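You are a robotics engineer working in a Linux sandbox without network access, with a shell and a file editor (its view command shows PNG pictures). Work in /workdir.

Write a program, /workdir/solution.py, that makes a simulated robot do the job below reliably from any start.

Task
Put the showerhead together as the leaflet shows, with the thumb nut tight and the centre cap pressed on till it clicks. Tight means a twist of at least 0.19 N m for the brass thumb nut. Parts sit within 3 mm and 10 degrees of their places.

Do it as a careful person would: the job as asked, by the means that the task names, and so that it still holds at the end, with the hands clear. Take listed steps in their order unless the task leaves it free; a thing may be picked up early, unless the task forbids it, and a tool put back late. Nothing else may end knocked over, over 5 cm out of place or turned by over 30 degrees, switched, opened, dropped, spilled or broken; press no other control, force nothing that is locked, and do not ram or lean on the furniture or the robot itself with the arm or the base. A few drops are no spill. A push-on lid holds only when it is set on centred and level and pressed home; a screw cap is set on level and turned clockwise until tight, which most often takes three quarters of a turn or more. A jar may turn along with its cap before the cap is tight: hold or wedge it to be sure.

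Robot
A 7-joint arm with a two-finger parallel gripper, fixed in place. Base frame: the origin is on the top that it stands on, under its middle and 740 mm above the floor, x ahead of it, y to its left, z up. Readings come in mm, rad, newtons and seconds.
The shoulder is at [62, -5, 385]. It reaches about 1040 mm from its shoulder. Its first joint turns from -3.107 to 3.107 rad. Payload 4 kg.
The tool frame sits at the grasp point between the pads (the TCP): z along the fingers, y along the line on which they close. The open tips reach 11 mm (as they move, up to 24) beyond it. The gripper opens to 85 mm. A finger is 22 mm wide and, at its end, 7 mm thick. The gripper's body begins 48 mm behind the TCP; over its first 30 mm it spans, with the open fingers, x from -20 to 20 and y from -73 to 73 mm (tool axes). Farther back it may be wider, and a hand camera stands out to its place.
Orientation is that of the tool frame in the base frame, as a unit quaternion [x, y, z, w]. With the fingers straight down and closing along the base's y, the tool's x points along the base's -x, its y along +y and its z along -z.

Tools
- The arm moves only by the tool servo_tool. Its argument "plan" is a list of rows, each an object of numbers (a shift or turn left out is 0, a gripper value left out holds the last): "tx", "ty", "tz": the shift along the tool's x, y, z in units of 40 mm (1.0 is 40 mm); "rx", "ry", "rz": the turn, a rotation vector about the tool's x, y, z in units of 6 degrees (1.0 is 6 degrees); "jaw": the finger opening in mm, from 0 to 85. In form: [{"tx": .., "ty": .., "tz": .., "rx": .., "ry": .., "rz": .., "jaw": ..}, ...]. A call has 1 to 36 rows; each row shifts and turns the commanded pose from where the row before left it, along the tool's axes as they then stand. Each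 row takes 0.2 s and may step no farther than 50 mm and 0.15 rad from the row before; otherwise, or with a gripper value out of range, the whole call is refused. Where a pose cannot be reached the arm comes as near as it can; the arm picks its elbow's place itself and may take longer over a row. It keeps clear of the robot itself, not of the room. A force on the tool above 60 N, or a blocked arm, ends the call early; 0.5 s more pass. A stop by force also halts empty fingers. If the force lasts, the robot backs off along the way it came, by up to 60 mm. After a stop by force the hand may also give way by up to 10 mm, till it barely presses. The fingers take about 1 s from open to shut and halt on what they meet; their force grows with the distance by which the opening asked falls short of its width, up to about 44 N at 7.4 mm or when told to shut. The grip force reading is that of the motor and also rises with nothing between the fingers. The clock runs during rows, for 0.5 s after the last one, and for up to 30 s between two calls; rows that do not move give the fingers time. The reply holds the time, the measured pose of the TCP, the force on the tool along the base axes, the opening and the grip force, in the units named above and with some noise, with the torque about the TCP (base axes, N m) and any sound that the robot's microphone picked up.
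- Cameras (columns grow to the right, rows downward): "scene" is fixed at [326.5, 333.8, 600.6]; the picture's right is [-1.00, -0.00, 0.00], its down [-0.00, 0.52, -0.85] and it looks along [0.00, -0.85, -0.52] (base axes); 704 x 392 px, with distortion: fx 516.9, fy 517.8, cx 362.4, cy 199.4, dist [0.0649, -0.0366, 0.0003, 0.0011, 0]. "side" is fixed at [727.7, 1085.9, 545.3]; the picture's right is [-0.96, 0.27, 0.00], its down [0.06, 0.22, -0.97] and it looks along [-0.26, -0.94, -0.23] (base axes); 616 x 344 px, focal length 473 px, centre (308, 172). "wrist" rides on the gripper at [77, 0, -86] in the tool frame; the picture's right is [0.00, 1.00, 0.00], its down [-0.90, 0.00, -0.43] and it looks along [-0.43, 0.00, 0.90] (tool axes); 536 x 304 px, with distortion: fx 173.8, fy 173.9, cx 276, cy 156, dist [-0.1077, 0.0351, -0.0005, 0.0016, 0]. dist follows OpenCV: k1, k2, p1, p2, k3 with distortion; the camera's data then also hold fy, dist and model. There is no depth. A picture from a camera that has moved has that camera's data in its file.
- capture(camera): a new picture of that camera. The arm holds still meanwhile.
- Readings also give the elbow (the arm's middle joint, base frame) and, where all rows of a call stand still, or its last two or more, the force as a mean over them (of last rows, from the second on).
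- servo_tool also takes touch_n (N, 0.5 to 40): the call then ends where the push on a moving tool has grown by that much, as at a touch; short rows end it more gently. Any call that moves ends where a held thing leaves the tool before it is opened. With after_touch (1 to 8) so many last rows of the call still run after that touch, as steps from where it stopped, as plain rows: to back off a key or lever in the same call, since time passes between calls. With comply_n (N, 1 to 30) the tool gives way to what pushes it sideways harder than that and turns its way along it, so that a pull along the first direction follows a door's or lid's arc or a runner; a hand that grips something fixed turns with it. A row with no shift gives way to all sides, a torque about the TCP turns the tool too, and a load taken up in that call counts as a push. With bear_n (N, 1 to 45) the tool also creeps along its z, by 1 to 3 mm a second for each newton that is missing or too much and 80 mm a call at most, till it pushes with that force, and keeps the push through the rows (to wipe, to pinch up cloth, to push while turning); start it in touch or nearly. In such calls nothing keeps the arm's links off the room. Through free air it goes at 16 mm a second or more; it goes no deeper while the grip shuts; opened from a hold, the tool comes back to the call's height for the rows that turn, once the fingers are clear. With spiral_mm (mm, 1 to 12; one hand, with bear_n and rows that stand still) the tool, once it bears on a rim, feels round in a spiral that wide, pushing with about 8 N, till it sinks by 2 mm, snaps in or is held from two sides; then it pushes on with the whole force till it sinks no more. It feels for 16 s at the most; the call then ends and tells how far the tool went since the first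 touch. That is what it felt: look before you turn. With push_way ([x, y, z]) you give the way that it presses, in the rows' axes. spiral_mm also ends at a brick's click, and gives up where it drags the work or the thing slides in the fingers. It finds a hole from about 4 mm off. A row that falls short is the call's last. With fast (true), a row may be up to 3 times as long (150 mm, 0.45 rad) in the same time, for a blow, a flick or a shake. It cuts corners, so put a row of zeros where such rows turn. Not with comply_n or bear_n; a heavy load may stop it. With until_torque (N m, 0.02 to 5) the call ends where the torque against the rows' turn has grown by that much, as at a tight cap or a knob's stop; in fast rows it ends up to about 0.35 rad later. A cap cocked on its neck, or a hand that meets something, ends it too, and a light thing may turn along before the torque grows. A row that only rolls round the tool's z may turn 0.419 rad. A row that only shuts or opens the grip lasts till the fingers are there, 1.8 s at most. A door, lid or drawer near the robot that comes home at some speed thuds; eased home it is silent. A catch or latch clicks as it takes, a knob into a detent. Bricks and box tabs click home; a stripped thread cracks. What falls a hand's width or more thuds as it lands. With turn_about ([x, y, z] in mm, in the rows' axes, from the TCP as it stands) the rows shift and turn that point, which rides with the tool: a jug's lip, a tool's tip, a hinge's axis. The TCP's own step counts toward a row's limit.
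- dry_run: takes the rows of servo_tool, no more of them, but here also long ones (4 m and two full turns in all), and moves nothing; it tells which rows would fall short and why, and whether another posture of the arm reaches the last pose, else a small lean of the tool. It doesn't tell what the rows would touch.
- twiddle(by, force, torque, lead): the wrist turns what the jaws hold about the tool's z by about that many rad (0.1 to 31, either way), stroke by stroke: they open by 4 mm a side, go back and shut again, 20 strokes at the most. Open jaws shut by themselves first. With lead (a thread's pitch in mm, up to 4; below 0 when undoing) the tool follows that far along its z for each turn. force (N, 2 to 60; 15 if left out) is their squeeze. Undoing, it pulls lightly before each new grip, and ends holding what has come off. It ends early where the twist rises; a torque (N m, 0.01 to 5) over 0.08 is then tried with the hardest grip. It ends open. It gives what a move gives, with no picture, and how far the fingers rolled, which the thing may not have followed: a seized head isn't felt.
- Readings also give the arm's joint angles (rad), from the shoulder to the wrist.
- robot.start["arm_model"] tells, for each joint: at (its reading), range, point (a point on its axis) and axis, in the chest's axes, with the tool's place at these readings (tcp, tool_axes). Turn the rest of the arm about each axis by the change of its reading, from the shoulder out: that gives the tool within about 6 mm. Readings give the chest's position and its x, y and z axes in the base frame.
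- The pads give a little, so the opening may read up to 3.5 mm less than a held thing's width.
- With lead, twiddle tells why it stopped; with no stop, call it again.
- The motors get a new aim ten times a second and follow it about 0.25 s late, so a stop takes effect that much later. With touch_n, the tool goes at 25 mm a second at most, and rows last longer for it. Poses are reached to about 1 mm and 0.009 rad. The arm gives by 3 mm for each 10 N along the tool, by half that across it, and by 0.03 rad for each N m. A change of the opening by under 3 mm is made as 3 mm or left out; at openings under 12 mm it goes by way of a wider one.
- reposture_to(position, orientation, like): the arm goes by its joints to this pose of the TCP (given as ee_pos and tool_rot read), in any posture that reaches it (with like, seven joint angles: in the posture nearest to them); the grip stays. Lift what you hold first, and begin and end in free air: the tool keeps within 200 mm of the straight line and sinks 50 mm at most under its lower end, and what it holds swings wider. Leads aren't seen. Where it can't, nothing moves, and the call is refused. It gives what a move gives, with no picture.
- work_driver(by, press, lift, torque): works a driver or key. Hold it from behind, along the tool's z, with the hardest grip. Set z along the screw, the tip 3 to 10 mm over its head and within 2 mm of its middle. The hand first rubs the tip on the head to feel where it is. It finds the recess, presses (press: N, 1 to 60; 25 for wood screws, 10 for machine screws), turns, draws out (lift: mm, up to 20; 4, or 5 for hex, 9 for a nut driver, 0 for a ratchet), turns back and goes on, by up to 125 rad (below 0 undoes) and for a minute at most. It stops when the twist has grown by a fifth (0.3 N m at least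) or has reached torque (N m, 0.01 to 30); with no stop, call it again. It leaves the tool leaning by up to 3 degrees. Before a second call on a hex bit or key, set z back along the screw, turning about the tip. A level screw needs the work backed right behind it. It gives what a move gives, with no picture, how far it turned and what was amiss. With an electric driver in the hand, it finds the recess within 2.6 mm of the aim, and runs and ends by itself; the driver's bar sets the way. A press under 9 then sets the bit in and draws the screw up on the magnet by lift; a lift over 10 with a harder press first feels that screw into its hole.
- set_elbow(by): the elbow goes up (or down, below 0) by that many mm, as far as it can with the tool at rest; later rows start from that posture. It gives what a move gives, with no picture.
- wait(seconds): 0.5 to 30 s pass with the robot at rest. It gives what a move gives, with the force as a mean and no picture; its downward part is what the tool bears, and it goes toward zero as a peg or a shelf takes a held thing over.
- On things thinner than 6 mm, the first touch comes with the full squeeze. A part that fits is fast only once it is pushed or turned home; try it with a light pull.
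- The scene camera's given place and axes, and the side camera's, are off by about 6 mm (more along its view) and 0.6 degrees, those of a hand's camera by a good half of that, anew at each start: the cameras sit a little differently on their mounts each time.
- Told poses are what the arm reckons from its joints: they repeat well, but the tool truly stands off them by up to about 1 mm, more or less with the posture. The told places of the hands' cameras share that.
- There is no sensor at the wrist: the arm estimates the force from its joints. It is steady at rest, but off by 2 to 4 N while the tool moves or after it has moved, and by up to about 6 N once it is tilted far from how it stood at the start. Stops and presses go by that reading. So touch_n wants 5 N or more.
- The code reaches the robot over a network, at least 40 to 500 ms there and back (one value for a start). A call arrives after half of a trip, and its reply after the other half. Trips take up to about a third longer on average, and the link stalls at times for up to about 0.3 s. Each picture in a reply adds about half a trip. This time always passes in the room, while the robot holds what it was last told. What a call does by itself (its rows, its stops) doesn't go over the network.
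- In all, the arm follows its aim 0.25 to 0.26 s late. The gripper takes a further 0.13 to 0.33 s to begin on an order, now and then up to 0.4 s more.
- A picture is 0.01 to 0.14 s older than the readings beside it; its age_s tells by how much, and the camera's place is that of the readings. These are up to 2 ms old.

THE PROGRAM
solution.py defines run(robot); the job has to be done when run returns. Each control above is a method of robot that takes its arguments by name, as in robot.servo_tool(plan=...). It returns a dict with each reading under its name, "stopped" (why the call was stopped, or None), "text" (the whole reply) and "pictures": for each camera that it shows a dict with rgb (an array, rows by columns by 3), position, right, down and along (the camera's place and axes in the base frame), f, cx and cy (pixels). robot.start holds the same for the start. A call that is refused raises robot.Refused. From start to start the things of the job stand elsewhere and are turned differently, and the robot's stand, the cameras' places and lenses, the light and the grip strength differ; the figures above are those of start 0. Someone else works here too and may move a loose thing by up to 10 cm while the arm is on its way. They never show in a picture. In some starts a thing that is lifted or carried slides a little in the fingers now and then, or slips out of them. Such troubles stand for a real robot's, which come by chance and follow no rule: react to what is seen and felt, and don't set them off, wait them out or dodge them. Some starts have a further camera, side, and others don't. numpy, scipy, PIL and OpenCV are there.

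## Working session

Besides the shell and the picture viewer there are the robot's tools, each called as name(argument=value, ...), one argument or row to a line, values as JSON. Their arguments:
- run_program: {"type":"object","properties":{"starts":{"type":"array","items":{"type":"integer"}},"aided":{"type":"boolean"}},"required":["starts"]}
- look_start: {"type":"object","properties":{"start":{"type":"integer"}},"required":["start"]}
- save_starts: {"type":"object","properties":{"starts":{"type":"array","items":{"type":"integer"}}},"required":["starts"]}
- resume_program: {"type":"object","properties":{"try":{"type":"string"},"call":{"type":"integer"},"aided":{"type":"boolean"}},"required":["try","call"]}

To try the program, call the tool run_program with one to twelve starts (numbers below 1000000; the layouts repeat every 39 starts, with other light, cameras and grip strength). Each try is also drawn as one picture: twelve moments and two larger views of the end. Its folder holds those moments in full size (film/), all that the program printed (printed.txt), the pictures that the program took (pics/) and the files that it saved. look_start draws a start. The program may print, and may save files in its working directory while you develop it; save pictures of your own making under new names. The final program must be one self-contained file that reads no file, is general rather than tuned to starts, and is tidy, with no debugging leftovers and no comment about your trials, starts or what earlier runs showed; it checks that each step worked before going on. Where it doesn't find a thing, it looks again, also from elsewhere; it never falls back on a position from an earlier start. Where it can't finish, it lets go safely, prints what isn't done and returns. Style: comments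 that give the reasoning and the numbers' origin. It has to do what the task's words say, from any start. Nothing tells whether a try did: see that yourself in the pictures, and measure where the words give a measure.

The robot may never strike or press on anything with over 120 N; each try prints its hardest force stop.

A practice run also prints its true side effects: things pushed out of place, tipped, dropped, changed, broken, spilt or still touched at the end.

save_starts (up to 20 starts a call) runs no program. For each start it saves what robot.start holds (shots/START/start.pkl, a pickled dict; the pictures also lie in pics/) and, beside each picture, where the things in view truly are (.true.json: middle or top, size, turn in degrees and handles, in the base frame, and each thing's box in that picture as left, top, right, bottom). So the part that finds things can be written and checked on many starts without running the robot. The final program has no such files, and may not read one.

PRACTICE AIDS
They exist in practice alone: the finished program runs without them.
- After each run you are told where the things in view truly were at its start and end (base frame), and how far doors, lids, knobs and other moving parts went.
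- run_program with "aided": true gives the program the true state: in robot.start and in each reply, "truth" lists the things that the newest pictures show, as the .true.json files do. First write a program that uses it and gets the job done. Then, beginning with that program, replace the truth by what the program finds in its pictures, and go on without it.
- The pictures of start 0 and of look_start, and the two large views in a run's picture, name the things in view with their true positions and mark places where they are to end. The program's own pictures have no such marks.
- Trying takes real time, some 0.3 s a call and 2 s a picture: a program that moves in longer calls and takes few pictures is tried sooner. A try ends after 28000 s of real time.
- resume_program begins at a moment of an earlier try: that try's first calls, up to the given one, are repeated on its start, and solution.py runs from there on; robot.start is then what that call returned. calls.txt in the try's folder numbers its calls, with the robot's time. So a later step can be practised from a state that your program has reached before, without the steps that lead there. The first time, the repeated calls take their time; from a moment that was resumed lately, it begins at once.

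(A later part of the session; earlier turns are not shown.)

```bash
cd /workdir; cat src/p1_view.py src/p2_find.py
```

```text
"""Put the showerhead together in the leaflet's order: limiter, seal, rotor, chamber, mat, plate, thumb nut, cap.

The body is found first, and the wrist camera is calibrated on its cradle. Each part is then spotted by its colour,
measured from close above by fitting its outline, gripped, and threaded down the post by touch. The finger tips feel
how high it stands before the next one is fetched. A part that has been moved or has fallen is looked for anew and,
if need be, set right. Lengths are in mm, angles in rad and forces in N; places are in the base frame, table at z = 0.
"""
import math
from collections import defaultdict, namedtuple
from contextlib import suppress

import cv2
import numpy as np
from scipy.optimize import least_squares
from scipy.spatial.transform import Rotation

UP = np.array([0.0, 0.0, 1.0])
rad = math.radians


class Trouble(Exception):
    """A step that cannot be done."""


class Miss(Trouble):
    """An attempt that failed and may be made again."""


def heading(angle):
    return np.array([math.cos(angle), math.sin(angle), 0.0])


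def turn(vector):
    return Rotation.from_rotvec(vector).as_matrix()


def wrap(angle, period=2 * math.pi):
    return (angle + period / 2) % period - period / 2


def at_height(point, z):
    return np.array([point[0], point[1], z], float)


def tip_reach(opening):
    """How far the finger tips stand beyond the TCP: they swing on 57 mm links, 11 mm when open, 24 when shut."""
    return math.sqrt(57.1 ** 2 - (opening / 2 - 5.4) ** 2) - 32.45


def box_corners(xs, ys, zs):
    return np.array([[x, y, z] for x in xs for y in ys for z in zs], float)


# ======== Pictures, and spotting things in them

class View:
    """A picture with its camera; for the wrist camera also the tool's pose and the pixels that the hand hides."""

    def __init__(self, picture):
        self.rgb = np.asarray(picture["rgb"], np.float32)
        self.focal = np.array([picture["f"], picture.get("fy", picture["f"])], float)
        self.centre = np.array([picture["cx"], picture["cy"]], float)
        self.dist = np.array(picture.get("dist", np.zeros(5)), float)
        self.told_position = np.array(picture["position"], float)
        u, _, vt = np.linalg.svd(np.array([picture["right"], picture["down"], picture["along"]], float).T)
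        self.told_axes = u @ vt
        self.remount(np.zeros(6))
        self.free = np.ones(self.rgb.shape[:2], np.float32)
        self.tool, self.pose, self.tint, self.classes = None, None, None, None

    def remount(self, mount):
        """Correct the told camera by a shift (mm) and a turn (rad), both in the camera's own axes."""
        self.position = self.told_position + self.told_axes @ mount[:3]
        self.axes = self.told_axes @ turn(mount[3:])

    def project(self, points):
        c = (np.asarray(points, float) - self.position) @ self.axes
        depth = np.maximum(c[..., 2], 1e-3)
        x, y = c[..., 0] / depth, c[..., 1] / depth
        k1, k2, p1, p2, k3 = self.dist
        r2 = x * x + y * y
        # The lens polynomial folds back outside the picture, so it is frozen there.
        q = np.minimum(r2, 4.0 if self.tool else 1.0)
        gain = 1 + q * (k1 + q * (k2 + q * k3))
        x, y = np.clip(x, -5, 5), np.clip(y, -5, 5)
        xd = x * gain + 2 * p1 * x * y + p2 * (q + 2 * x * x)
        yd = y * gain + p1 * (q + 2 * y * y) + 2 * p2 * x * y
        return np.stack([xd, yd], -1) * self.focal + self.centre

    def mask_hand(self, opening):
        """Mark what pads, links and palm cover, from boxes a little larger than they are."""
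        origin, axes = self.tool
        half, tip = opening / 2, tip_reach(opening)
        boxes = [box_corners((-38, 38), (-42, 42), (-90, -62))]
        for side in (-1, 1):
            boxes.append(box_corners((-12, 12), (side * (half - 0.7), side * (half + 9)), (tip - 40, tip + 1)))
            boxes.append(box_corners((-15, 15), (side * (half + 5), side * (half + 18)), (tip - 40, tip - 18)))
            boxes.append(np.vstack([box_corners((-21, 21), (side * (half + 1), side * (half + 32)), (tip - 38,)),
                                    box_corners((-21, 21), (side * 4, side * 75), (-75,))]))
        for box in boxes:
            outline = cv2.convexHull(self.project(origin + box @ axes.T).astype(np.float32))
            cv2.fillConvexPoly(self.free, np.round(outline).astype(np.int32), 0.0)

    @staticmethod
    def sample(image, pixels):
        pixels = np.asarray(pixels, np.float32)
        grid = pixels.reshape(-1, 1, 2) if pixels.ndim == 2 else pixels
        values = cv2.remap(image, grid[..., 0], grid[..., 1], cv2.INTER_LINEAR, borderValue=0)
        return values.reshape(pixels.shape[:-1] + image.shape[2:])

    def shows(self, pixels):
        return self.sample(self.free, pixels) > 0.99


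# Sizes in mm, measured in close pictures and by touch.
#   rest: height of the part's foot where it is laid out;  depth: how far above that foot the finger tips end
#   seat: height of its foot in the finished showerhead;  feel: opening at which the tips come down on its top
#   (on the mat they must keep clear of the nozzles, 16 mm from the middle, or they wedge there and lift it)
#   near: so far above its seat it counts as down (the tips may land first);  slack: from so far it may be let go
#   jaw: the opening asked for to grip it; the seal gives way from outside, but holds on to fingers spread inside it
Part = namedtuple("Part", "name colour radius height rest depth seat feel near slack jaw", defaults=[0.0])
LIMITER = Part("flow limiter", "green", 6.3, 19.0, 0.0, 7.0, 31.0, 0.0, 4.5, 5.5)
SEAL = Part("seal", "black", 29.0, 8.0, 16.0, 2.0, 35.0, 47.0, 6.2, 7.0, 38.0)
ROTOR = Part("rotor", "orange", 21.3, 10.0, 0.0, 1.5, 50.3, 24.0, 1.8, 12.0)
CHAMBER = Part("spray chamber", "white", 28.8, 21.0, 0.0, 4.0, 43.0, 30.0, 1.8, 12.0)
MAT = Part("nozzle mat", "blue", 28.7, 4.0, 20.0, -1.5, 64.0, 13.0, 3.5, 12.0)
PLATE = Part("face plate", "chrome", 28.9, 4.0, 20.0, -1.0, 68.0, 13.0, 2.5, 12.0)
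NUT = Part("thumb nut", "brass", 12.2, 10.0, 0.0, 1.5, 72.0, 13.0, 1.8, 6.0)
CAP = Part("centre cap", "white", 11.8, 13.0, 0.0, 1.5, 83.2, 0.0, 2.5, 2.5)
PARTS = (LIMITER, SEAL, ROTOR, CHAMBER, MAT, PLATE, NUT, CAP)
BRIGHT = (LIMITER, ROTOR, MAT)

ARM_AXIS = np.array([60.0, 0.0, 0.0])


def log_colour(rgb):
    """Redness, blueness and lightness as logarithms: a colour cast or a dimmer lamp only adds a constant."""
    logs = np.log(rgb + 4)
    return np.stack([logs[..., 0] - logs[..., 1], logs[..., 2] - logs[..., 1], np.log(rgb.mean(-1) + 4)], -1)


def table_tint(view):
    """Redness and blueness of the table: the warmest of the colours that cover much of the picture."""
    colour = log_colour(cv2.blur(view.rgb, (5, 5)))[view.free > 0]
    colour = colour[colour[:, 2] > 3.8]
    counts, reds, blues = np.histogram2d(colour[:, 0], colour[:, 1], 60, [(-0.15, 0.45), (-0.65, -0.05)])
    counts = cv2.GaussianBlur(counts, (0, 0), 1.5)
    i, j = np.nonzero((counts == cv2.dilate(counts, np.ones((5, 5)))) & (counts > 0.12 * counts.max()))
    best = np.argmax(reds[i] - blues[j])
    return np.array([reds[i[best]], blues[j[best]]]) + 0.005


def ramp(value, low, high):
    return np.clip((value - low) / (high - low), 0, 1).astype(np.float32)


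def colour_classes(view):
    """For each material, how much each pixel looks like it (0 to 1), judged against the table's colour."""
    colour = log_colour(cv2.GaussianBlur(view.rgb, (0, 0), 0.6))
    red, blue = colour[..., 0] - view.tint[0], colour[..., 1] - view.tint[1]
    table = ramp(np.hypot(red, blue), 0.13, 0.07) * view.free
    # The table's own lightness nearby, so that shadows and dark corners of the lens drop out.
    weight = cv2.blur(table, (61, 61)) + 1e-3
    mean = (colour[..., 2] * table).sum() / max(table.sum(), 1.0)
    light = colour[..., 2] - (cv2.blur(colour[..., 2] * table, (61, 61)) + 1e-3 * mean) / weight
    groove = cv2.morphologyEx(colour[..., 2], cv2.MORPH_BLACKHAT, np.ones((15, 15)))
    neutral = ramp(blue - red, 0.12, 0.22) * ramp(blue - red, 0.7, 0.55)
    classes = {
        "table": table * ramp(light, -0.7, -0.45),
        "green": ramp(red, -0.25, -0.5) * ramp(blue, 0.15, 0.0),
        "orange": ramp(red, 0.14, 0.26),
        "brass": ramp(blue, -0.22, -0.36) * ramp(red, 0.38, 0.28) * ramp(red, -0.15, 0.0),
        "blue": ramp(blue - red, 0.5, 0.7) * ramp(light, -1.0, -0.7),
        "white": neutral * ramp(light, -0.1, 0.1),
        "chrome": ramp(blue - red, -0.4, 0.4) * ramp(blue - red, 0.75, 0.6),
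        "dazzling": ramp(view.rgb[..., 0], 225, 245) * ramp(view.rgb[..., 1], 195, 210),
        "black": ramp(light, -0.4, -0.7) * ramp(groove, 0.15, 0.35),
        "slate": ramp(blue - red, 0.1, 0.25) * ramp(light, -0.5, -0.8),
        "oak": ramp(red, 0.05, 0.11) * ramp(red, 0.38, 0.28) * ramp(blue, -0.4, -0.28) * ramp(light, -1.5, -1.2),
    }
    classes["ground"] = np.minimum(classes["table"] + classes["oak"], 1)
    return {name: image * view.free for name, image in classes.items()}


class Plan:
    """A picture laid out on a level plane, as a map with square cells."""

    def __init__(self, view, middle, half, z, cell):
        steps = np.arange(-half, half + 0.01, cell)
        x, y = np.meshgrid(middle[0] + steps, middle[1] + steps)
        self.points = np.stack([x, y, np.full_like(x, z)], -1)
        self.pixels = view.project(self.points)
        self.view, self.cell = view, cell
        self.seen = view.sample(view.free, self.pixels)

    def of(self, name):
        return self.view.sample(self.view.classes[name], self.pixels)

    def mean(self, image, kernel):
        """Mean over the seen cells under a kernel; it fades where under half of them are seen."""
        kernel = (kernel / kernel.sum()).astype(np.float32)
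        total = cv2.filter2D(image, -1, kernel, borderType=cv2.BORDER_CONSTANT)
        return total / np.maximum(cv2.filter2D(self.seen, -1, kernel, borderType=cv2.BORDER_CONSTANT), 0.55)

    def offsets(self, half):
        steps = np.arange(-int(half / self.cell) - 1, int(half / self.cell) + 2) * self.cell
        return np.meshgrid(steps, steps)

    def ring(self, image, inner, outer):
        distance = np.hypot(*self.offsets(outer))
        return self.mean(image, (distance >= inner) & (distance <= outer))

    def closed_ring(self, image, inner, outer, gaps=0):
        """The mean over a ring's weakest sixth, not counting so many gaps."""
        x, y = self.offsets(outer)
        ring, sixth = (np.hypot(x, y) >= inner) & (np.hypot(x, y) <= outer), np.arctan2(y, x) // rad(60) % 6
        return np.sort([self.mean(image, ring & (sixth == k)) for k in range(6)], axis=0)[gaps]

    def peaks(self, score, least, apart, most=6):
        score, found = score.copy(), []
        while len(found) < most and score.max() >= least:
            index = np.unravel_index(np.argmax(score), score.shape)
            found.append((float(score[index]), self.points[index].copy(), index))
            score[np.linalg.norm(self.points - self.points[index], axis=-1) < apart] = 0
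        return found


def likeness(plan, part, dropped):
    """How much each place looks like the part: its colour inside, table or rack around it.

    The surround is what tells a part from its picture on the leaflet, the nut from the post and the cap from the
    chamber. A dropped part may also lie on the cradle, and one of a bright colour anywhere."""
    own, ground, r = plan.of(part.colour), plan.of("ground"), part.radius
    beside = plan.ring(own, r + 4, r + 10)
    if part is SEAL:
        # The black ring is lost here and there against the rack and its shadows, more so when it has fallen across it.
        inside = plan.closed_ring(own, r - 4, r, gaps=1 + dropped) * ramp(plan.ring(own, 0, r - 10), 0.7, 0.4)
        inside *= (1 - beside) * (1.0 if dropped else ramp(plan.ring(ground, 0, r - 10), 0.3, 0.6))
    elif part is PLATE:
        # Chrome is dark or dazzling by turns, but its rim and hub are always greyer than the wood beside them.
        hub = plan.ring(own, 7, 14)
        inside = ramp(plan.closed_ring(own, r - 4, r) - beside, -0.12, 0.1) * ramp(hub - beside, 0.1, 0.3)
        inside *= ramp(hub - plan.ring(own, 17, 23), 0.0, 0.12) * ramp(hub, 0.5, 0.65)
    else:
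        inside = plan.ring(own, 0.3 * r, 0.9 * r) * (1 - beside)
    if part is CHAMBER:
        # What is as large and as bright, but on the rack, is the plate.
        inside *= ramp(plan.ring(plan.of("oak"), 0, r + 10), 0.16, 0.08)
    if part is NUT:
        # Where it mirrors a lamp, the nut loses its colour. Its dark bore then tells it from the cap.
        dazzle = plan.of("dazzling")
        lit = plan.ring(np.maximum(dazzle, own), 6, 10) * ramp(plan.ring(dazzle, 0, 2.5), 0.5, 0.2)
        inside = np.maximum(inside, lit * ramp(plan.ring(np.maximum(dazzle, own), r + 2, r + 8), 0.5, 0.2))
    if part is MAT and dropped:
        # Nothing else is so blue, and on its edge the mat covers only an eighth of its circle.
        inside = np.cbrt(ramp(inside, 0.04, 1.0))
    around = ramp(plan.ring(np.minimum(ground + dropped * plan.of("slate"), 1), r + 5, r + 14), 0.25, 0.7)
    if dropped and part in BRIGHT:
        around = 0.5 + around / 2
    return inside * around


def spot_part(view, part, middle, half, dropped):
    """Places (score, point) that look like the part, best first. A dropped one lies on the table or across the rack."""
    plans = [Plan(view, middle, half, rest + 0.7 * part.height, 1.5 if half < 300 else 2.5)
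             for rest in ({0.0, 0.7 * part.rest} if dropped else {part.rest})]
    scores = np.max([likeness(plan, part, dropped) for plan in plans], axis=0)
    return [(score, point) for score, point, _ in plans[0].peaks(scores, 0.25, 2 * part.radius)]


def spot_body(view, middle, half):
    """Places (score, head's axis, handle's heading) of the body: a slate cradle, a bright head, a brass post."""
    plan = Plan(view, middle, half, 12.0, 5.0)
    slate, table = plan.of("slate"), plan.of("table")
    x, y = plan.offsets(230)
    # Head and post are judged at their own heights, since a slanting view shifts them far from the cradle.
    disc, post = Plan(view, middle, half, 38.0, 5.0), Plan(view, middle, half, 60.0, 5.0)
    head = ramp(disc.ring(disc.of("slate") + disc.of("table"), 12, 30), 0.5, 0.15)
    head *= 0.4 + 0.6 * ramp(post.ring(post.of("brass"), 0, 25), 0.0, 0.04)
    best, best_yaw = np.zeros_like(slate), np.zeros_like(slate)
    for yaw in np.radians(np.arange(0, 360, 5)):
        along, across = x * math.cos(yaw) + y * math.sin(yaw), np.abs(y * math.cos(yaw) - x * math.sin(yaw))
        flanks = (along > 45) & (along < 185) & (across > 12) & (across < 38)
        outside = np.maximum(np.abs(along - 73) - 117, across - 39)
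        score = plan.mean(slate, flanks) * plan.mean(table, (outside > 8) & (outside < 30)) * head
        best_yaw[score > best] = yaw
        best = np.maximum(best, score)
    return [(score, point, float(best_yaw[index])) for score, point, index in plan.peaks(best, 0.15, 100)]
```

```bash
cd /workdir; cat src/p3_fit.py src/p3b_models.py
```

```text
# ======== Measuring things by their outlines

# An outline in a thing's own frame: points, the way along it, the way out of the thing, and a mix of red, green and
# blue that is higher inside than outside (None: any change of colour will do).
Outline = namedtuple("Outline", "points along outward mix")
LIGHT = np.array([1.0, 1.0, 1.0]) / 3
YELLOW = np.array([0.5, 0.5, -1.0])


def circle(centre, radius, mix, count=48, hole=False):
    angles = (np.arange(count) + 0.5) * 2 * math.pi / count
    out = np.stack([np.cos(angles), np.sin(angles), np.zeros(count)], -1)
    return Outline(np.asarray(centre, float) + radius * out, np.cross(UP, out), -out if hole else out, mix)


def line(start, end, outward, mix, count):
    start, end = np.asarray(start, float), np.asarray(end, float)
    along = (end - start) / np.linalg.norm(end - start)
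    return Outline(np.linspace(start, end, count), np.tile(along, (count, 1)), np.tile(outward, (count, 1)), mix)


def only(outline, keep):
    return Outline(outline.points[keep], outline.along[keep], outline.outward[keep], outline.mix)


def flanks(radius, low, high, eye, mix, count):
    """The two lines at which an upright cylinder on the axis is seen edge-on."""
    distance = math.hypot(eye[0], eye[1])
    if distance < 3 * radius:
        return []
    ways = [heading(math.atan2(eye[1], eye[0]) + side * math.acos(radius / distance)) for side in (-1, 1)]
    return [line(radius * way + low * UP, radius * way + high * UP, way, mix, count) for way in ways]


def find_edges(view, outline, origin, axes, reach):
    """Search across the outline, up to reach pixels each way, for the steepest drop of its colour mix.

    Returns which points have one, the pixel found and the direction across the outline."""
    points = origin + outline.points @ axes.T
    pixels = view.project(points)
    along = view.project(points + 0.2 * outline.along @ axes.T) - pixels
    across = along[:, ::-1] * [1, -1] / (np.linalg.norm(along, axis=1, keepdims=True) + 1e-9)
    out = view.project(points + 0.2 * outline.outward @ axes.T) - pixels
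    across *= np.where((across * out).sum(1, keepdims=True) < 0, -1, 1)
    steps = np.arange(-reach - 2, reach + 2.01, 0.25)
    grid = pixels[:, None] + steps[None, :, None] * across[:, None]
    taps = np.arange(-8, 9) * 0.25
    slope = -taps * np.exp(-taps ** 2 / (2 * 0.7 ** 2))
    drop = cv2.filter2D(view.sample(view.rgb, grid), -1, (slope / slope[:8].sum())[None])[:, 8:-8]
    drop = np.sqrt((drop ** 2).mean(-1)) if outline.mix is None else drop @ outline.mix
    peak = np.argmax(drop * (1 - 0.4 * (steps[8:-8] / reach) ** 2), axis=1)
    rows = np.arange(len(peak))
    # Climb from the weighted peak to the plain one, so that the weighting does not hold the outline back.
    for _ in range(3):
        near = np.clip(peak[:, None] + [-1, 0, 1], 0, drop.shape[1] - 1)
        peak = near[rows, np.argmax(drop[rows[:, None], near], axis=1)]
    inner = np.clip(peak, 1, drop.shape[1] - 2)
    before, top, after = (drop[rows, inner + k] for k in (-1, 0, 1))
    offset = steps[8 + inner] + 0.125 * (before - after) / np.minimum(before - 2 * top + after, -1e-6)
    found = pixels + offset[:, None] * across
    # 3 grey levels is above the grain of the cameras.
    good = (peak == inner) & (top > 3) & (top > 0.25 * np.percentile(top, 75))
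    visible = view.shows(pixels - 2 * across) & view.shows(pixels + 2 * across)
    return visible, visible & good & view.shows(found), found, across


Fit = namedtuple("Fit", "values share error")


def fit_outlines(views, outlines_for, place, start, spread, reaches):
    """Move a model until its outlines lie on the edges in the views.

    place(values) gives the model's origin and axes; outlines_for(eye) gives its outlines as seen from there.
    spread says how far each value may stray from its start. Returns the values, the share of the outlines' visible
    points that lie within 0.7 pixels of an edge, and their typical miss in pixels."""
    start, spread = np.array(start, float), np.array(spread, float)
    values, share, error = start.copy(), 0.0, 9.0
    for reach in reaches:
        origin, axes = place(values)
        matches, visible_count = [], 0
        for view in views:
            parts = []
            for outline in outlines_for((view.position - origin) @ axes):
                if len(outline.points):
                    visible, good, found, across = find_edges(view, outline, origin, axes, reach)
                    visible_count += visible.sum()
                    parts.append((outline.points[good], found[good], across[good]))
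            if parts:
                matches.append((view, *map(np.vstack, zip(*parts))))
        count = sum(len(match[1]) for match in matches)
        if count < 8:
            return Fit(values, 0.0, 9.0)

        def misses(scaled):
            origin, axes = place(start + scaled * spread)
            return np.concatenate([((view.project(origin + points @ axes.T) - found) * across).sum(1)
                                   for view, points, found, across in matches] + [0.3 * scaled])

        solution = least_squares(misses, (values - start) / spread, loss="cauchy", f_scale=max(0.3, reach / 5),
                                 max_nfev=25)
        values = start + solution.x * spread
        place(values)
        miss = np.abs(solution.fun[:count])
        share, error = float((miss < 0.7).sum() / visible_count), float(np.median(miss))
    return Fit(values, share, error)


# The body in its own frame (origin on the table under the post, x along the handle), from a fit to many pictures.
SOCKET = np.array([15.7, 0.0, 39.0])
POST_TOP = 88.0


def in_body(points, stack=42.0):
    """Which points lie in head, post, handle, clamp or cradle, or in the parts stacked on the head to that height."""
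    x, y, z = points[..., 0], np.abs(points[..., 1]), points[..., 2]
    r = np.hypot(x, y)
    return (((r < 37) & (z < 38)) | ((r < 28) & (z < stack)) | ((r < 8.2) & (z < 54)) | ((r < 7) & (z < 74))
            | ((r < 4.5) & (z < 90)) | ((x > 20) & (x < 235) & (y < 15) & (z < 38))
            | ((x > 125) & (x < 165) & (y < 23) & (z < 42)) | ((np.abs(x - 73) < 117) & (y < 39.5) & (z < 6)))


def stack_under(part):
    """How high the parts are stacked on the head when it is this part's turn."""
    return float(np.clip(part.seat, SOCKET[2], NUT.seat))


def behind_body(points, eye):
    rays = points[:, None] + np.linspace(0.02, 0.7, 70)[None, :, None] * (eye - points[:, None])
    return in_body(rays).any(1)


def off_body(points):
    """How far points are, seen from above, from the cradle and from the handle's end that juts out beyond it."""
    x, y = points[..., 0], np.abs(points[..., 1])
    return np.minimum(np.maximum(np.abs(x - 73) - 117.5, y - 39.7), np.maximum(np.abs(x - 200) - 45, y - 15))


def cradle_outlines(eye):
    """The cradle's plate, 235 x 79.4 x 6 mm. Where the eye sees a side of it, the outline is that side's foot."""
    outlines = []
    for start, end, out, count in (((-42, 39.7), (187, 39.7), (0, 1), 50), ((-42, -39.7), (187, -39.7), (0, -1), 50),
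                                   ((-44.7, -37), (-44.7, 37), (-1, 0), 20), ((190.4, -37), (190.4, 37), (1, 0), 14)):
        z = 0.0 if (eye[:2] - start) @ out > 0 else 6.1
        outlines.append(line((*start, z), (*end, z), (*out, 0), -LIGHT, count))
    return [only(outline, ~behind_body(outline.points, eye)) for outline in outlines]


def body_outlines(eye):
    """The cradle, its four screws, the limiter's socket and the post."""
    rounds = [circle((x, y, 9.6), 3.9, LIGHT, 12) for x in (-36, 180) for y in (-30.9, 30.9)]
    rounds.append(circle(SOCKET, 6.6, -LIGHT, 32))
    outlines = [only(outline, ~behind_body(outline.points, eye)) for outline in rounds]
    tip, distance = circle((0, 0, POST_TOP), 3.0, YELLOW, 24), math.hypot(eye[0], eye[1])
    outlines.append(only(tip, (tip.outward[:, :2] @ eye[:2] < -0.3 * distance) & (distance > 30)))
    return outlines + flanks(7.8, 42, 50, eye, YELLOW, 8) + cradle_outlines(eye)


def upright(values):
    return np.array([values[0], values[1], 0.0]), turn(UP * values[2])


# For each colour, the mix that sets it off best from table, rack and cradle.
MIXES = {"green": np.array([-1.0, 1.0, 0.0]), "orange": np.array([1.0, -1.0, 0.0]), "brass": YELLOW,
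         "blue": np.array([-1.0, 0.0, 1.0]), "white": np.array([-0.4, 0.0, 1.0]), "black": -LIGHT,
         "chrome": np.array([-0.5, 0.0, 1.0])}
BORES = {LIMITER: 1.75, CHAMBER: 6.4, NUT: 4.0}
HOLLOWS = {CHAMBER: (22.5, 27.2), CAP: (2.0, 8.5)}


def wall(radius, height, eye, mix, hole=False):
    """Where a round wall ends in the picture: at its top rim where the wall is hidden, else at its foot."""
    top, foot = (circle((0, 0, z), radius, mix, int(24 + 2 * radius), hole) for z in (height, 0))
    faces_eye = ((eye - top.points) * top.outward).sum(1) > 0
    return [only(top, ~faces_eye), only(foot, faces_eye)]


def silhouette(part, eye):
    mix = MIXES[part.colour]
    outlines = wall(part.radius, part.height, eye, mix)
    if part.height > 6:
        outlines += flanks(part.radius, 2, part.height - 2, eye, mix, int(part.height / 3))
    return outlines + (wall(25.0, part.height, eye, mix, hole=True) if part is SEAL else [])


def sharp_outlines(part, eye):
    """The edges that shadows and reflections shift least. The plate mirrors light and dark things alike, and the sides
    of the dull-coloured parts fade into their own shadows, so that only their top rims and bores can be trusted."""
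    if part in (SEAL, ROTOR, MAT):
        return silhouette(part, eye)
    if part is PLATE:
        return wall(part.radius, part.height, eye, None)
    outlines = [circle((0, 0, part.height), part.radius, None, int(24 + 2 * part.radius))]
    return outlines + ([circle((0, 0, part.height), BORES[part], LIGHT, 24, hole=True)] if part in BORES else [])


def fit_part(view, part, foot, spread=(5, 5, 0.01)):
    """The middle of a level part's foot: roughly by its colour, unless glare spoils that, then by its sharp edges."""
    def place(values):
        return values, np.eye(3)

    rough = fit_outlines([view], lambda eye: silhouette(part, eye), place, foot, spread, (5, 3)).values
    return max((fit_outlines([view], lambda eye: sharp_outlines(part, eye), place, start, spread, (2.5, 1.5))
                for start in (rough, foot)), key=lambda fit: fit.share - fit.error)


def lying_outlines(part, eye):
    """A part on its side, seen from above: its flanks, and the upper arcs of its two ends."""
    mix, outlines = MIXES[part.colour], []
    for z, way in ((0.0, -UP), (part.height, UP)):
        end = circle((0, 0, z), part.radius, mix)
        upper = end.outward[:, :2] @ eye[:2] > 0.6 * np.linalg.norm(eye[:2])
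        outlines.append(only(end._replace(outward=np.tile(way, (len(upper), 1))), upper))
    return outlines + flanks(part.radius, 1.5, part.height - 1.5, eye, mix, int(part.height / 2))


def fit_lying(view, part, point):
    """Middle (x, y) and heading of the axis of a part on its side; the moments of its colour give the first guess."""
    def place(values):
        axes = turn(UP * values[2]) @ turn([0.0, math.pi / 2, 0.0])
        return at_height(values, part.radius) - part.height / 2 * axes[:, 2], axes

    plan = Plan(view, point, part.radius + 12, part.radius, 1.0)
    middle, way, stretch = blob_of(plan, plan.of(part.colour))
    start = [*middle[:2], way if part is LIMITER else way + math.pi / 2]
    if part is MAT:
        # Its nozzles blur one flank, but only on its edge is the mat a narrow streak.
        return Fit(start, stretch, 0.0)
    return fit_outlines([view], lambda eye: lying_outlines(part, eye), place, start, [5, 5, 0.3], (4, 3, 2))


def quarter_heading(view, part, foot):
    """Heading (mod 90 degrees) of the mat's four nozzle groups or the plate's four windows, and how clear it is.

    They face the flats of the square hole. Their heading is the phase of the fourth harmonic on a ring."""
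    angles = np.radians(np.arange(0, 360, 2.0))
    ways = np.stack([np.cos(angles), np.sin(angles), 0 * angles], -1)
    radii, z = (np.arange(17.0, 25.1), 7.0) if part is MAT else (np.arange(18.0, 23.1), 3.0)
    pixels = view.project(foot + radii[:, None, None] * ways + z * UP)
    values = view.sample(view.rgb, pixels) @ (-LIGHT if part is MAT else -MIXES["chrome"])
    seen = view.shows(pixels).all(0)
    if seen.sum() < 60:
        return 0.0, 0.0
    waves = [f(k * angles[seen]) for k in (4, 1) for f in (np.cos, np.sin)] + [np.ones(seen.sum())]
    profile = values.mean(0)[seen]
    weights = np.linalg.lstsq(np.array(waves).T, profile, rcond=None)[0]
    rest = profile - np.array(waves[2:]).T @ weights[2:]
    return math.atan2(weights[1], weights[0]) / 4, math.hypot(*weights[:2]) / (math.sqrt(2) * rest.std() + 1e-6)


def upside_down(view, part, foot):
    """Chamber and cap are cups: with the open side up, they are darker inside than on the rim. The mat then shows no
    nozzles. The other parts look the same both ways."""
    if part not in HOLLOWS:
        return part is MAT and quarter_heading(view, part, foot)[1] < 0.6
    inside, rim = (view.sample(view.rgb, view.project(circle(foot + part.height * UP, radius, LIGHT).points)).mean()
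                   for radius in HOLLOWS[part])
    return inside < 0.8 * rim


def lie_of(view, part, point, rests):
    """The middle of a part seen from straight above, and the way that its top points: None if it lies askew, and
    either way along its axis if it lies on its side. A level part has its foot at one of the given heights."""
    plan = Plan(view, point, part.radius + 12, 0.0, 1.5)
    on_rack = plan.of("oak").mean() - 0.15
    # Upside down, the mat stands on its nozzles, which are 5 mm long.
    fit = max((fit_part(view, part, at_height(point, z), (10, 10, 0.01)) for z in {*rests, 5.0 * (part is MAT)}),
              key=lambda fit: fit.share - fit.error + on_rack * (fit.values[2] > 10))
    if part.rest and on_rack > 0 and fit.values[2] < 10:
        return at_height(point, part.height / 2), None
    # Much of the plate's rim may mirror the wood around it.
    if fit.share > (0.45 if part is PLATE else 0.6):
        return fit.values + part.height / 2 * UP, -UP if upside_down(view, part, fit.values) else UP
    fit = fit_lying(view, part, point)
    if fit.share > 0.7:
        return at_height(fit.values, part.radius), heading(fit.values[2])
    return at_height(point, part.height / 2), None


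def rail_within(view, point):
    """A point on the strongest line that shows within the seal, such as a rail of the rack, and that line's heading."""
    plan = Plan(view, point, 19, SEAL.rest, 1.0)
    dy, dx = np.gradient(View.sample(view.rgb, plan.pixels).mean(-1))
    slopes = (dx + 1j * dy) ** 2 * (np.linalg.norm((plan.points - point)[..., :2], axis=-1) < 19)
    return at_height(blob_of(plan, np.abs(slopes))[0], 0.0), np.angle(-slopes.sum()) / 2


def novelty(before, after, middle):
    """A map, and on it how surely something has appeared between two pictures from the same pose. The rise of 15 grey
    levels keeps the grain of dark places down; shadows and shifts by a pixel stay under the threshold."""
    plans = [Plan(view, middle, 290, 25.0, 1.5) for view in (before, after)]
    old, new = (np.log(View.sample(cv2.GaussianBlur(plan.view.rgb, (0, 0), 0.7), plan.pixels) + 15) for plan in plans)
    seen = plans[0].seen * plans[1].seen > 0.99
    new -= np.median((new - old)[seen], axis=0)
    change = np.maximum(new - cv2.dilate(old, np.ones((3, 3))), cv2.erode(old, np.ones((3, 3))) - new).max(-1)
    return plans[1], ramp(change, 0.12, 0.24) * seen


def blob_of(plan, image):
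    """Middle of a blob on a map, heading of its long axis, and how much longer than wide it is (0 to 1)."""
    blob = cv2.moments(np.float32(image) + 1e-9)
    middle = plan.points[0, 0] + plan.cell * np.array([blob["m10"], blob["m01"], 0.0]) / blob["m00"]
    stretch = complex(blob["mu20"] - blob["mu02"], 2 * blob["mu11"]) / (blob["mu20"] + blob["mu02"])
    return middle, math.atan2(stretch.imag, stretch.real) / 2, abs(stretch)
```

```bash
cd /workdir; cat src/p4_arm.py src/p5_plan.py
```

```text
# ======== Moving the arm

# A hand pose: the TCP, the heading of the camera's side of the hand, and how far the fingers lean towards it.
# The lean turns about the line on which the fingers close, so the pads stay upright and a held part level.
Pose = namedtuple("Pose", "point yaw lean")
SHOULDER = np.array([60.0, 0.0, 385.0])
STILL = [{"tx": 0.0}]
# TCP heights. At HIGH the hand clears everything on the table (the leaflet is 265 mm tall), at LOW the showerhead.
HIGH, LOW = 310.0, 150.0
# The wrist camera's usual place and axes (right, down, along) in the tool's frame.
CAMERA = np.array([77.0, 0.0, -86.0])
CAMERA_AXES = np.array([[0.0, 1.0, 0.0], [-0.9024, 0.0, -0.4311], [-0.4311, 0.0, 0.9024]]).T


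def tool_axes(yaw, lean):
    return turn(UP * yaw) @ np.diag([1.0, -1.0, -1.0]) @ turn([0.0, lean, 0.0])


def azimuth(point):
    return math.atan2(point[1] - ARM_AXIS[1], point[0] - ARM_AXIS[0])


def raised(pose, by):
    return pose._replace(point=pose.point + by * UP)


def wrist_of(pose):
    return pose.point - 310 * (math.sin(pose.lean) * heading(pose.yaw) - math.cos(pose.lean) * UP)


def wrist_turn(pose):
    """About what the last joint reads at this pose: 0 with the camera on the far side of the hand."""
    return wrap(pose.yaw - azimuth(wrist_of(pose)))


def reachable(pose):
    """The wrist can be 243 to 735 mm from the shoulder and turn 175 degrees each way; near those ends it is clumsy.
    So it is when stretched straight, as by a hand that leans far outwards."""
    if pose.lean > rad(45) and math.cos(pose.yaw - azimuth(pose.point)) > 0.5:
        return False
    return 275 < np.linalg.norm(wrist_of(pose) - SHOULDER) < 718 and abs(wrist_turn(pose)) < rad(140)


def above(pose, z):
    """The pose at height z. Where the arm is too short for that, it is drawn in towards the shoulder."""
    pose = pose._replace(point=at_height(pose.point, z))
    while z > LOW and np.linalg.norm(wrist_of(pose) - SHOULDER) > 725:
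        pose = pose._replace(point=pose.point - 5 * heading(azimuth(pose.point)))
    return pose


class Arm:
    """Moves the hand between poses and keeps track of the commanded pose, the aim, from which all rows count.

    The TCP's readings and the wrist camera's told place differ by a steady, level shift of about a millimetre, which is
    more than the play of the parts on the post. That skew is averaged over the pictures and added to the readings. What
    they differ by in height tells how far along its line of sight the camera is set on the hand."""

    def __init__(self, robot):
        self.robot = robot
        self.camera, self.mount, self.skew = CAMERA, np.zeros(6), np.zeros(3)
        self.reports, self.tints = "", defaultdict(list)
        self.read(robot.start)
        self.take_aim()

    def read(self, reply):
        self.reply, self.joints = reply, reply["joint angles"]
        self.point = np.array(reply["ee_pos"], float) + self.skew
        self.axes = Rotation.from_quat(reply["tool_rot"]).as_matrix()
        self.opening, self.squeeze = float(reply["gripper_width"]), float(reply["gripper_force"])
        self.reports += reply["text"]

    def reported(self, *words):
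        """Whether a reply since the last grip has told of one of these."""
        return any(word in self.reports for word in words)

    def take_aim(self):
        """After a stop the arm is commanded to be where it stands."""
        yaw = math.atan2(self.axes[0, 1], -self.axes[1, 1])
        self.aim, self.aim_axes = Pose(self.point, yaw, math.asin(self.axes[:, 2] @ heading(yaw))), self.axes

    def shift_aim(self, by):
        self.aim = self.aim._replace(point=self.aim.point + by)

    def route(self, goal, step):
        """Poses in a straight line to the goal. The yaw goes the way round that keeps the last joint off its ends."""
        start = self.aim
        swing = wrap(azimuth(wrist_of(goal)) - azimuth(wrist_of(start)))
        spin = wrap(goal.yaw - start.yaw)
        if abs(spin - swing) > rad(20):
            spin = wrap(self.joints[6] + spin - swing) - self.joints[6] + swing
        angle = math.hypot(spin, goal.lean - start.lean)
        count = max(1, math.ceil(max(np.linalg.norm(goal.point - start.point) / step, angle / 0.13)))
        return [Pose(start.point + share * (goal.point - start.point), start.yaw + share * spin,
                     start.lean + share * (goal.lean - start.lean)) for share in np.arange(1, count + 1) / count]

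    def rows(self, goal, step):
        rows, point, axes = [], self.aim.point, self.aim_axes
        for pose in self.route(goal, step):
            next_axes = tool_axes(pose.yaw, pose.lean)
            shift = axes.T @ (pose.point - point) / 40
            twist = Rotation.from_matrix(axes.T @ next_axes).as_rotvec() / rad(6)
            # A hand that was stopped askew needs more than one row to come straight; a row may turn 0.15 rad.
            pieces = 1 + int(np.linalg.norm(twist) * rad(6) / 0.145)
            rows += [dict(zip(("tx", "ty", "tz", "rx", "ry", "rz"), (np.r_[shift, twist] / pieces).tolist()))] * pieces
            point, axes = pose.point, next_axes
        return rows

    def servo(self, rows, **options):
        """Run the rows; True if they ran to their end."""
        for first in range(0, len(rows), 36):
            self.read(self.robot.servo_tool(plan=rows[first:first + 36], **options))
            if self.reply["stopped"]:
                self.take_aim()
                return False
        return True

    def go(self, goal, step=40.0, jaw=None, **options):
        rows = self.rows(goal, step)
        if jaw is not None:
            rows[0]["jaw"] = float(jaw)
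        if not self.servo(rows, **options):
            return False
        self.aim, self.aim_axes = goal, tool_axes(goal.yaw, goal.lean)
        return True

    def move(self, goal, step=40.0, jaw=None):
        """A move through free air. Where it ends tells where the aim truly is: a small miss is half due to chance, a
        large one means that the aim was lost track of, and the move is made again. Where it cannot be finished, the arm
        goes back, so as not to be left at the end of a joint."""
        start = self.aim
        for _ in range(3):
            if not self.go(goal, step, jaw):
                raise Miss(f"the arm was stopped ({self.reply['stopped']})")
            askew = Rotation.from_matrix(self.axes.T @ self.aim_axes).magnitude()
            if np.linalg.norm(self.point - goal.point) < 2.5 and askew < 0.02:
                self.shift_aim((self.point - goal.point) / 2)
                return
            self.servo(STILL * 2)
            self.take_aim()
        self.go(start, step)
        self.take_aim()
        raise Miss("the arm does not reach its pose")

    def rise(self, z):
        if self.aim.point[2] < z - 5:
            self.move(above(self.aim, z), step=30)

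    def travel(self, goal, z, jaw=None, step=40.0):
        """Up to height z if lower, across to above the goal, and to the goal."""
        self.rise(z)
        if goal.point[2] < z - 5:
            self.move(above(goal, z), step, jaw)
        self.move(goal, step, jaw)

    def sink(self, goal, push=8.0, step=4.0):
        """Down to a pose below the hand (True), or until the push has grown by so many newtons (False)."""
        start = self.aim
        if self.go(goal, step, touch_n=push):
            return True
        if "touch" in self.reply["stopped"] or "as was asked" in self.reply["stopped"]:
            # A touch leaves the aim on its line, which is known better than the readings of a hand that is held up.
            share = np.clip((start.point[2] - self.point[2]) / (start.point[2] - goal.point[2]), 0, 1)
            self.aim = goal._replace(point=start.point + share * (goal.point - start.point))
            self.aim_axes = tool_axes(goal.yaw, goal.lean)
        return False

    def roll(self, angle, step=0.4, **options):
        """Turn about the tool's axis, clockwise from above."""
        count = max(1, math.ceil(abs(angle) / step - 1e-6))
        if not self.servo([{"rz": angle / count / rad(6)}] * count, **options):
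            return False
        self.aim = self.aim._replace(yaw=self.aim.yaw - angle)
        self.aim_axes = self.aim_axes @ turn(UP * angle)
        return True

    def set_jaw(self, opening):
        self.servo([{"jaw": float(opening)}] + STILL * 2)

    def unfold(self):
        """Bent over backwards, or with its upper arm twisted, the arm runs into the ends of its joints. It is then put
        in the plain posture, with the elbow up, at a height where even a dip of 50 mm clears the leaflet."""
        if self.joints[1] > 0 and 0.9 < abs(self.joints[2]) < 1.4:
            with suppress(self.robot.Refused):
                self.read(self.robot.set_elbow(by=200.0))
            self.take_aim()
        if self.joints[1] < 0 or abs(self.joints[2]) > 1.4:
            self.rise(360.0)
            yaw = azimuth(self.point)
            with suppress(self.robot.Refused):
                self.read(self.robot.reposture_to(
                    position=(ARM_AXIS + 450 * heading(yaw) + 360 * UP).tolist(),
                    orientation=Rotation.from_matrix(tool_axes(yaw, 0.0)).as_quat().tolist(),
                    like=[yaw, 0.4, 0.0, 1.55, 0.0, 1.2, 0.0]))
            self.take_aim()

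    def look(self, camera="wrist"):
        return self.view_of(self.robot.capture(camera=camera)["pictures"][camera], camera)

    def view_of(self, picture, camera):
        view, tints = View(picture), self.tints[camera]
        if camera == "wrist":
            axes = view.told_axes @ CAMERA_AXES.T
            change = (view.told_position - axes @ self.camera - self.point) / (len(tints) + 1)
            ahead = CAMERA_AXES[:, 2] * change[2] / view.told_axes[2, 2]
            change -= axes @ ahead
            self.camera, self.skew, self.point = self.camera + ahead, self.skew + change, self.point + change
            self.shift_aim(change)
            view.tool, view.pose = (view.told_position - axes @ self.camera, axes), self.aim
            view.remount(self.mount)
            view.mask_hand(self.opening)
        # A camera keeps its colour cast, and a close picture may show little of the table.
        tints.append(table_tint(view))
        view.tint = np.median(tints, axis=0) if len(tints) > 2 else tints[-1]
        view.classes = colour_classes(view)
        return view


# ======== Choosing where the hand goes

LEANS = np.radians([0, 4, -4, 8, -8, 12, -12, 16, -16, 20, -20, 24, -24, 28, 32, 36, 40])
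YAWS = np.radians(np.arange(0, 360, 5))
# A quarter turn apart: at these leans the camera, and the box opposite to it, stay some 15 mm above the table.
TIPPING = (rad(-38), rad(52))
# The mat does not stand on its edge: it is turned 8 degrees further, so that it falls over onto its back.
FLIPPING = (rad(52), rad(-46))
# Where the tips cannot reach below the mat, they ride over its rim. It is then taken by its nozzles, which squash.
NOZZLES = MAT._replace(radius=22.0, depth=5.4)

# A part in the hand: its foot in the tool's frame, the hand's lean that keeps it level, the opening read, and how the
# part's square hole stands to the hand's yaw.
Hold = namedtuple("Hold", "part foot lean width quarter")


def hand_points(pose, opening):
    """Points on the outside of finger tips, links, camera, the box opposite to it and the wrist."""
    half, tip = opening / 2, tip_reach(opening)
    points = np.vstack([box_corners((-13, 0, 13), (-half - 10, -half - 4, half + 4, half + 10), (tip - 3, tip - 14)),
                        box_corners((-16, 0, 16), (-half - 20, half + 20), (tip - 24,)),
                        box_corners((-22, 0, 22), (-half - 34, half + 34), (tip - 45,)),
                        box_corners((60, 80, 100), (-22, 0, 22), (-66,)),
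                        box_corners((-60,), (-25, 0, 25), (-60,)),
                        box_corners((-40, 40), (-40, 40), (-130, -220, -310))])
    return pose.point + points @ tool_axes(pose.yaw, pose.lean).T


class Room:
    """A map of the table, from all pictures so far.

    Where none has shown ground over a wide area, something tall may stand: the leaflet, or a wall behind the
    table. Where the newest shows bare table, a part can be set down."""
    CELL, HALF = 5.0, 1150.0

    def __init__(self):
        self.bare = self.ground = self.depths = self.points = None

    def add(self, view):
        plan = Plan(view, np.zeros(2), self.HALF, 0.0, self.CELL)
        if self.points is None:
            self.points, self.bare, self.ground = plan.points, np.zeros_like(plan.seen), np.zeros_like(plan.seen)
        # A slanting view is left out: there a camera's small turn on its mount shifts the map by centimetres.
        seen = (plan.seen > 0.99) & (view.position[2] > 0.45 * np.linalg.norm(plan.points - view.position, axis=-1))
        self.bare[seen] = cv2.medianBlur(plan.of("table"), 3)[seen]
        ground = cv2.morphologyEx((plan.of("ground") > 0.8) * np.float32(seen), cv2.MORPH_OPEN, np.ones((7, 7)))
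        self.ground = np.maximum(self.ground, ground)
        # The robot's own foot is no obstacle, since the arm keeps clear of it by itself.
        unknown = np.uint8((self.ground == 0) & (np.linalg.norm(self.points - ARM_AXIS, axis=-1) > 230))
        # Tall is what holds a circle of 160 mm, as the leaflet does and the cradle does not, and its corners.
        tall = unknown * (self.inside(self.inside(unknown) < 80) < 110)
        self.depths = self.inside(tall) - self.inside(1 - tall)

    def vacate(self, place, radius):
        self.bare[np.linalg.norm(self.points - place, axis=-1) < radius] = 1.0

    def inside(self, region):
        return self.CELL * cv2.distanceTransform(np.uint8(region), cv2.DIST_L2, 5)

    def at(self, layer, points):
        cells = np.clip(np.round((points[..., :2] + self.HALF) / self.CELL).astype(int), 0, len(layer) - 1)
        return layer[cells[..., 1], cells[..., 0]]

    def depth(self, points):
        """How far points lie within the outline of something tall; below zero, how far from it."""
        return self.at(self.depths, points)

    def intrusion(self, pose, opening=85.0):
        """How far the hand reaches into that outline, with a margin of 15 mm."""
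        points = hand_points(pose, opening)
        return float(np.max(self.depth(points[points[:, 2] < 285]) + 15, initial=0.0))

    def lets_tip(self, part, place, yaw):
        """Whether the hand can lean both ways over a part at this place. Its camera then comes down 135 mm ahead."""
        poses = [Pose(at_height(place, 40.0), yaw, lean) for lean in TIPPING]
        x, y = np.meshgrid(np.arange(-150, 151, 5.0), np.arange(-part.radius - 35, part.radius + 36, 5.0))
        strip = np.stack([x, y, 0 * x], -1)[np.hypot(x, y) > part.radius + 20]
        return (all(reachable(pose) and not self.intrusion(pose, free_opening(part)) for pose in poses)
                and self.at(self.bare, place + strip @ turn(UP * yaw).T).min() > 0.3)

    def spare_place(self, hold, near):
        """A roomy place on bare table, 330 to 650 mm from the arm's axis, and a yaw at which the held part can be set
        down there: if possible, one at which it could then be tipped, even if it lies 10 degrees off."""
        score = np.minimum(self.inside(self.bare > 0.5), 100) - 0.1 * np.linalg.norm(self.points - near, axis=-1)
        score -= 1000 * (np.abs(np.linalg.norm(self.points - ARM_AXIS, axis=-1) - 490) > 160)
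        score, points = score[::6, ::6].ravel(), self.points[::6, ::6].reshape(-1, 3)
        options = [(points[k], azimuth(points[k]) + rad(side * degrees)) for k in np.argsort(-score)[:300]
                   if score[k] > score.max() - 90 for degrees in (85, 100, 70, 115, 130, 0) for side in (1, -1)]
        for offs in ((0, -10, 10), (0,), ()):
            for place, yaw in options:
                if (all(self.lets_tip(hold.part, place, yaw + rad(off)) for off in offs)
                        and all(reachable(carrying(hold, place + z * UP, yaw)) for z in (0, 120))):
                    return place, yaw
        return options[0]

    def lookouts(self, near):
        """Places within reach from which to search the table, well clear of any wall, nearest first."""
        reach = np.linalg.norm(self.points - ARM_AXIS, axis=-1)
        left, places = self.points[(self.depths < -130) & (reach > 300) & (reach < 720)], []
        while len(left):
            places.append(left[np.argmin(np.linalg.norm(left - near, axis=1))])
            left = left[np.linalg.norm(left - places[-1], axis=1) > 230]
        return places


def viewpoints(target, z, slants):
    """For each yaw, the pose at height z from which the camera looks at the target as steeply as it can, with the line
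    of sight between these two angles to the tool's axis. The picture ends at 16 degrees; the fingers begin at -35."""
    for yaw in azimuth(target) + np.radians([0, 30, -30, 60, -60, 90, -90, 120, -120]):
        for lean in LEANS:
            camera = tool_axes(yaw, lean) @ CAMERA
            sight = np.clip(0.0, lean + rad(slants[0]), lean + rad(slants[1]))
            ahead = camera @ heading(yaw) + (z + camera[2] - target[2]) * math.tan(sight)
            pose = Pose(at_height(target - ahead * heading(yaw), z), yaw, lean)
            if reachable(pose):
                yield pose
                break


def tips_at(point, yaw, lean, opening):
    """The pose that puts the point midway between the finger tips."""
    return Pose(point - tip_reach(opening) * tool_axes(yaw, lean)[:, 2], yaw, lean)


def grip_pose(part, foot, yaw, lean):
    """A leaning finger ends in a slanting edge, 22 mm long. Its low corner has to clear the table, so a part that lies
    there is taken nearer to that corner. The limiter is taken 3.5 mm further from it than the edge's middle, since its
    socket is too near the post for a finger on that side."""
    slope, half = abs(math.tan(lean)), 11 * math.cos(lean)
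    if part is LIMITER:
        lowest, span = part.depth, half + 3.5
    else:
        lowest = 0.8 - foot[2]
        span = float(np.clip((part.depth + 1 - lowest) / max(slope, 1e-6), 5.0, half))
    depth = max(part.depth, lowest + span * slope) + (half - span) * slope
    tips = foot + (half - span) * (1 if lean > 0 else -1) * heading(yaw) + depth * UP
    return tips_at(tips, yaw, lean, grip_width(part))


def grips(part, foot, yaws=YAWS):
    """For each yaw, the grip that leans least."""
    for yaw in yaws:
        for lean in LEANS:
            pose = grip_pose(part, foot, yaw, lean)
            if reachable(pose) and reachable(raised(pose, 60)):
                yield pose
                break


def tipping_grip(part, middle, yaw, leans, after):
    """The grip from which the hand can lean over and set the part down with its middle at the height after.

    At either lean, the low corner of the finger tips just clears the table."""
    ups = np.array([tool_axes(0.0, lean)[2, ::2] for lean in leans])
    x, z = np.linalg.solve(ups, np.array([middle[2], after]) - 0.8 - 11 * np.abs(ups[:, 0]))
    return tips_at(middle - tool_axes(yaw, leans[0]) @ [x, 0.0, z], yaw, leans[0], 2 * part.radius)


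def crowding(views, part, foot):
    """A function of the hand's pose at this part: how many of its low points may be inside something. A point is free
    if some view shows table, rack or the part itself behind it; below the rack's rails, table is the better."""
    rims = np.vstack([circle(foot + z * UP, part.radius + 2, LIGHT).points for z in (0.0, part.height)])
    hulls = [cv2.convexHull(np.round(view.project(rims)).astype(np.int32)) for view in views]
    grounds = [cv2.fillConvexPoly(view.classes["ground"].copy(), hull, 1.0) for view, hull in zip(views, hulls)]

    def crowded(pose):
        points = hand_points(pose, free_opening(part))
        points = points[points[:, 2] < 125]
        free = np.max([view.sample(ground, view.project(points)) for view, ground in zip(views, grounds)], axis=0)
        oak = views[-1].sample(views[-1].classes["oak"], views[-1].project(points))
        return float((1 - free + 0.5 * oak * (points[:, 2] < SEAL.rest)).sum())

    return crowded


def carrying(hold, foot, yaw):
    """The pose that brings the held part's foot to this point."""
    return Pose(foot - tool_axes(yaw, hold.lean) @ hold.foot, yaw, hold.lean)


def grip_width(part):
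    return part.jaw if part is SEAL else 2 * part.radius


def free_opening(part):
    """Opening at which the fingers pass the part. Within the seal they still straddle post and limiter."""
    return 24.0 if part is SEAL else 2 * part.radius + 13


def fallen(part):
    """How to grip a part that lies anyhow: as low as can be. Fingers that shut fully would stand a flat one on end."""
    return part if part is SEAL else part._replace(depth=1.0, jaw=51.0 if part in (MAT, PLATE) else 0.0)
```

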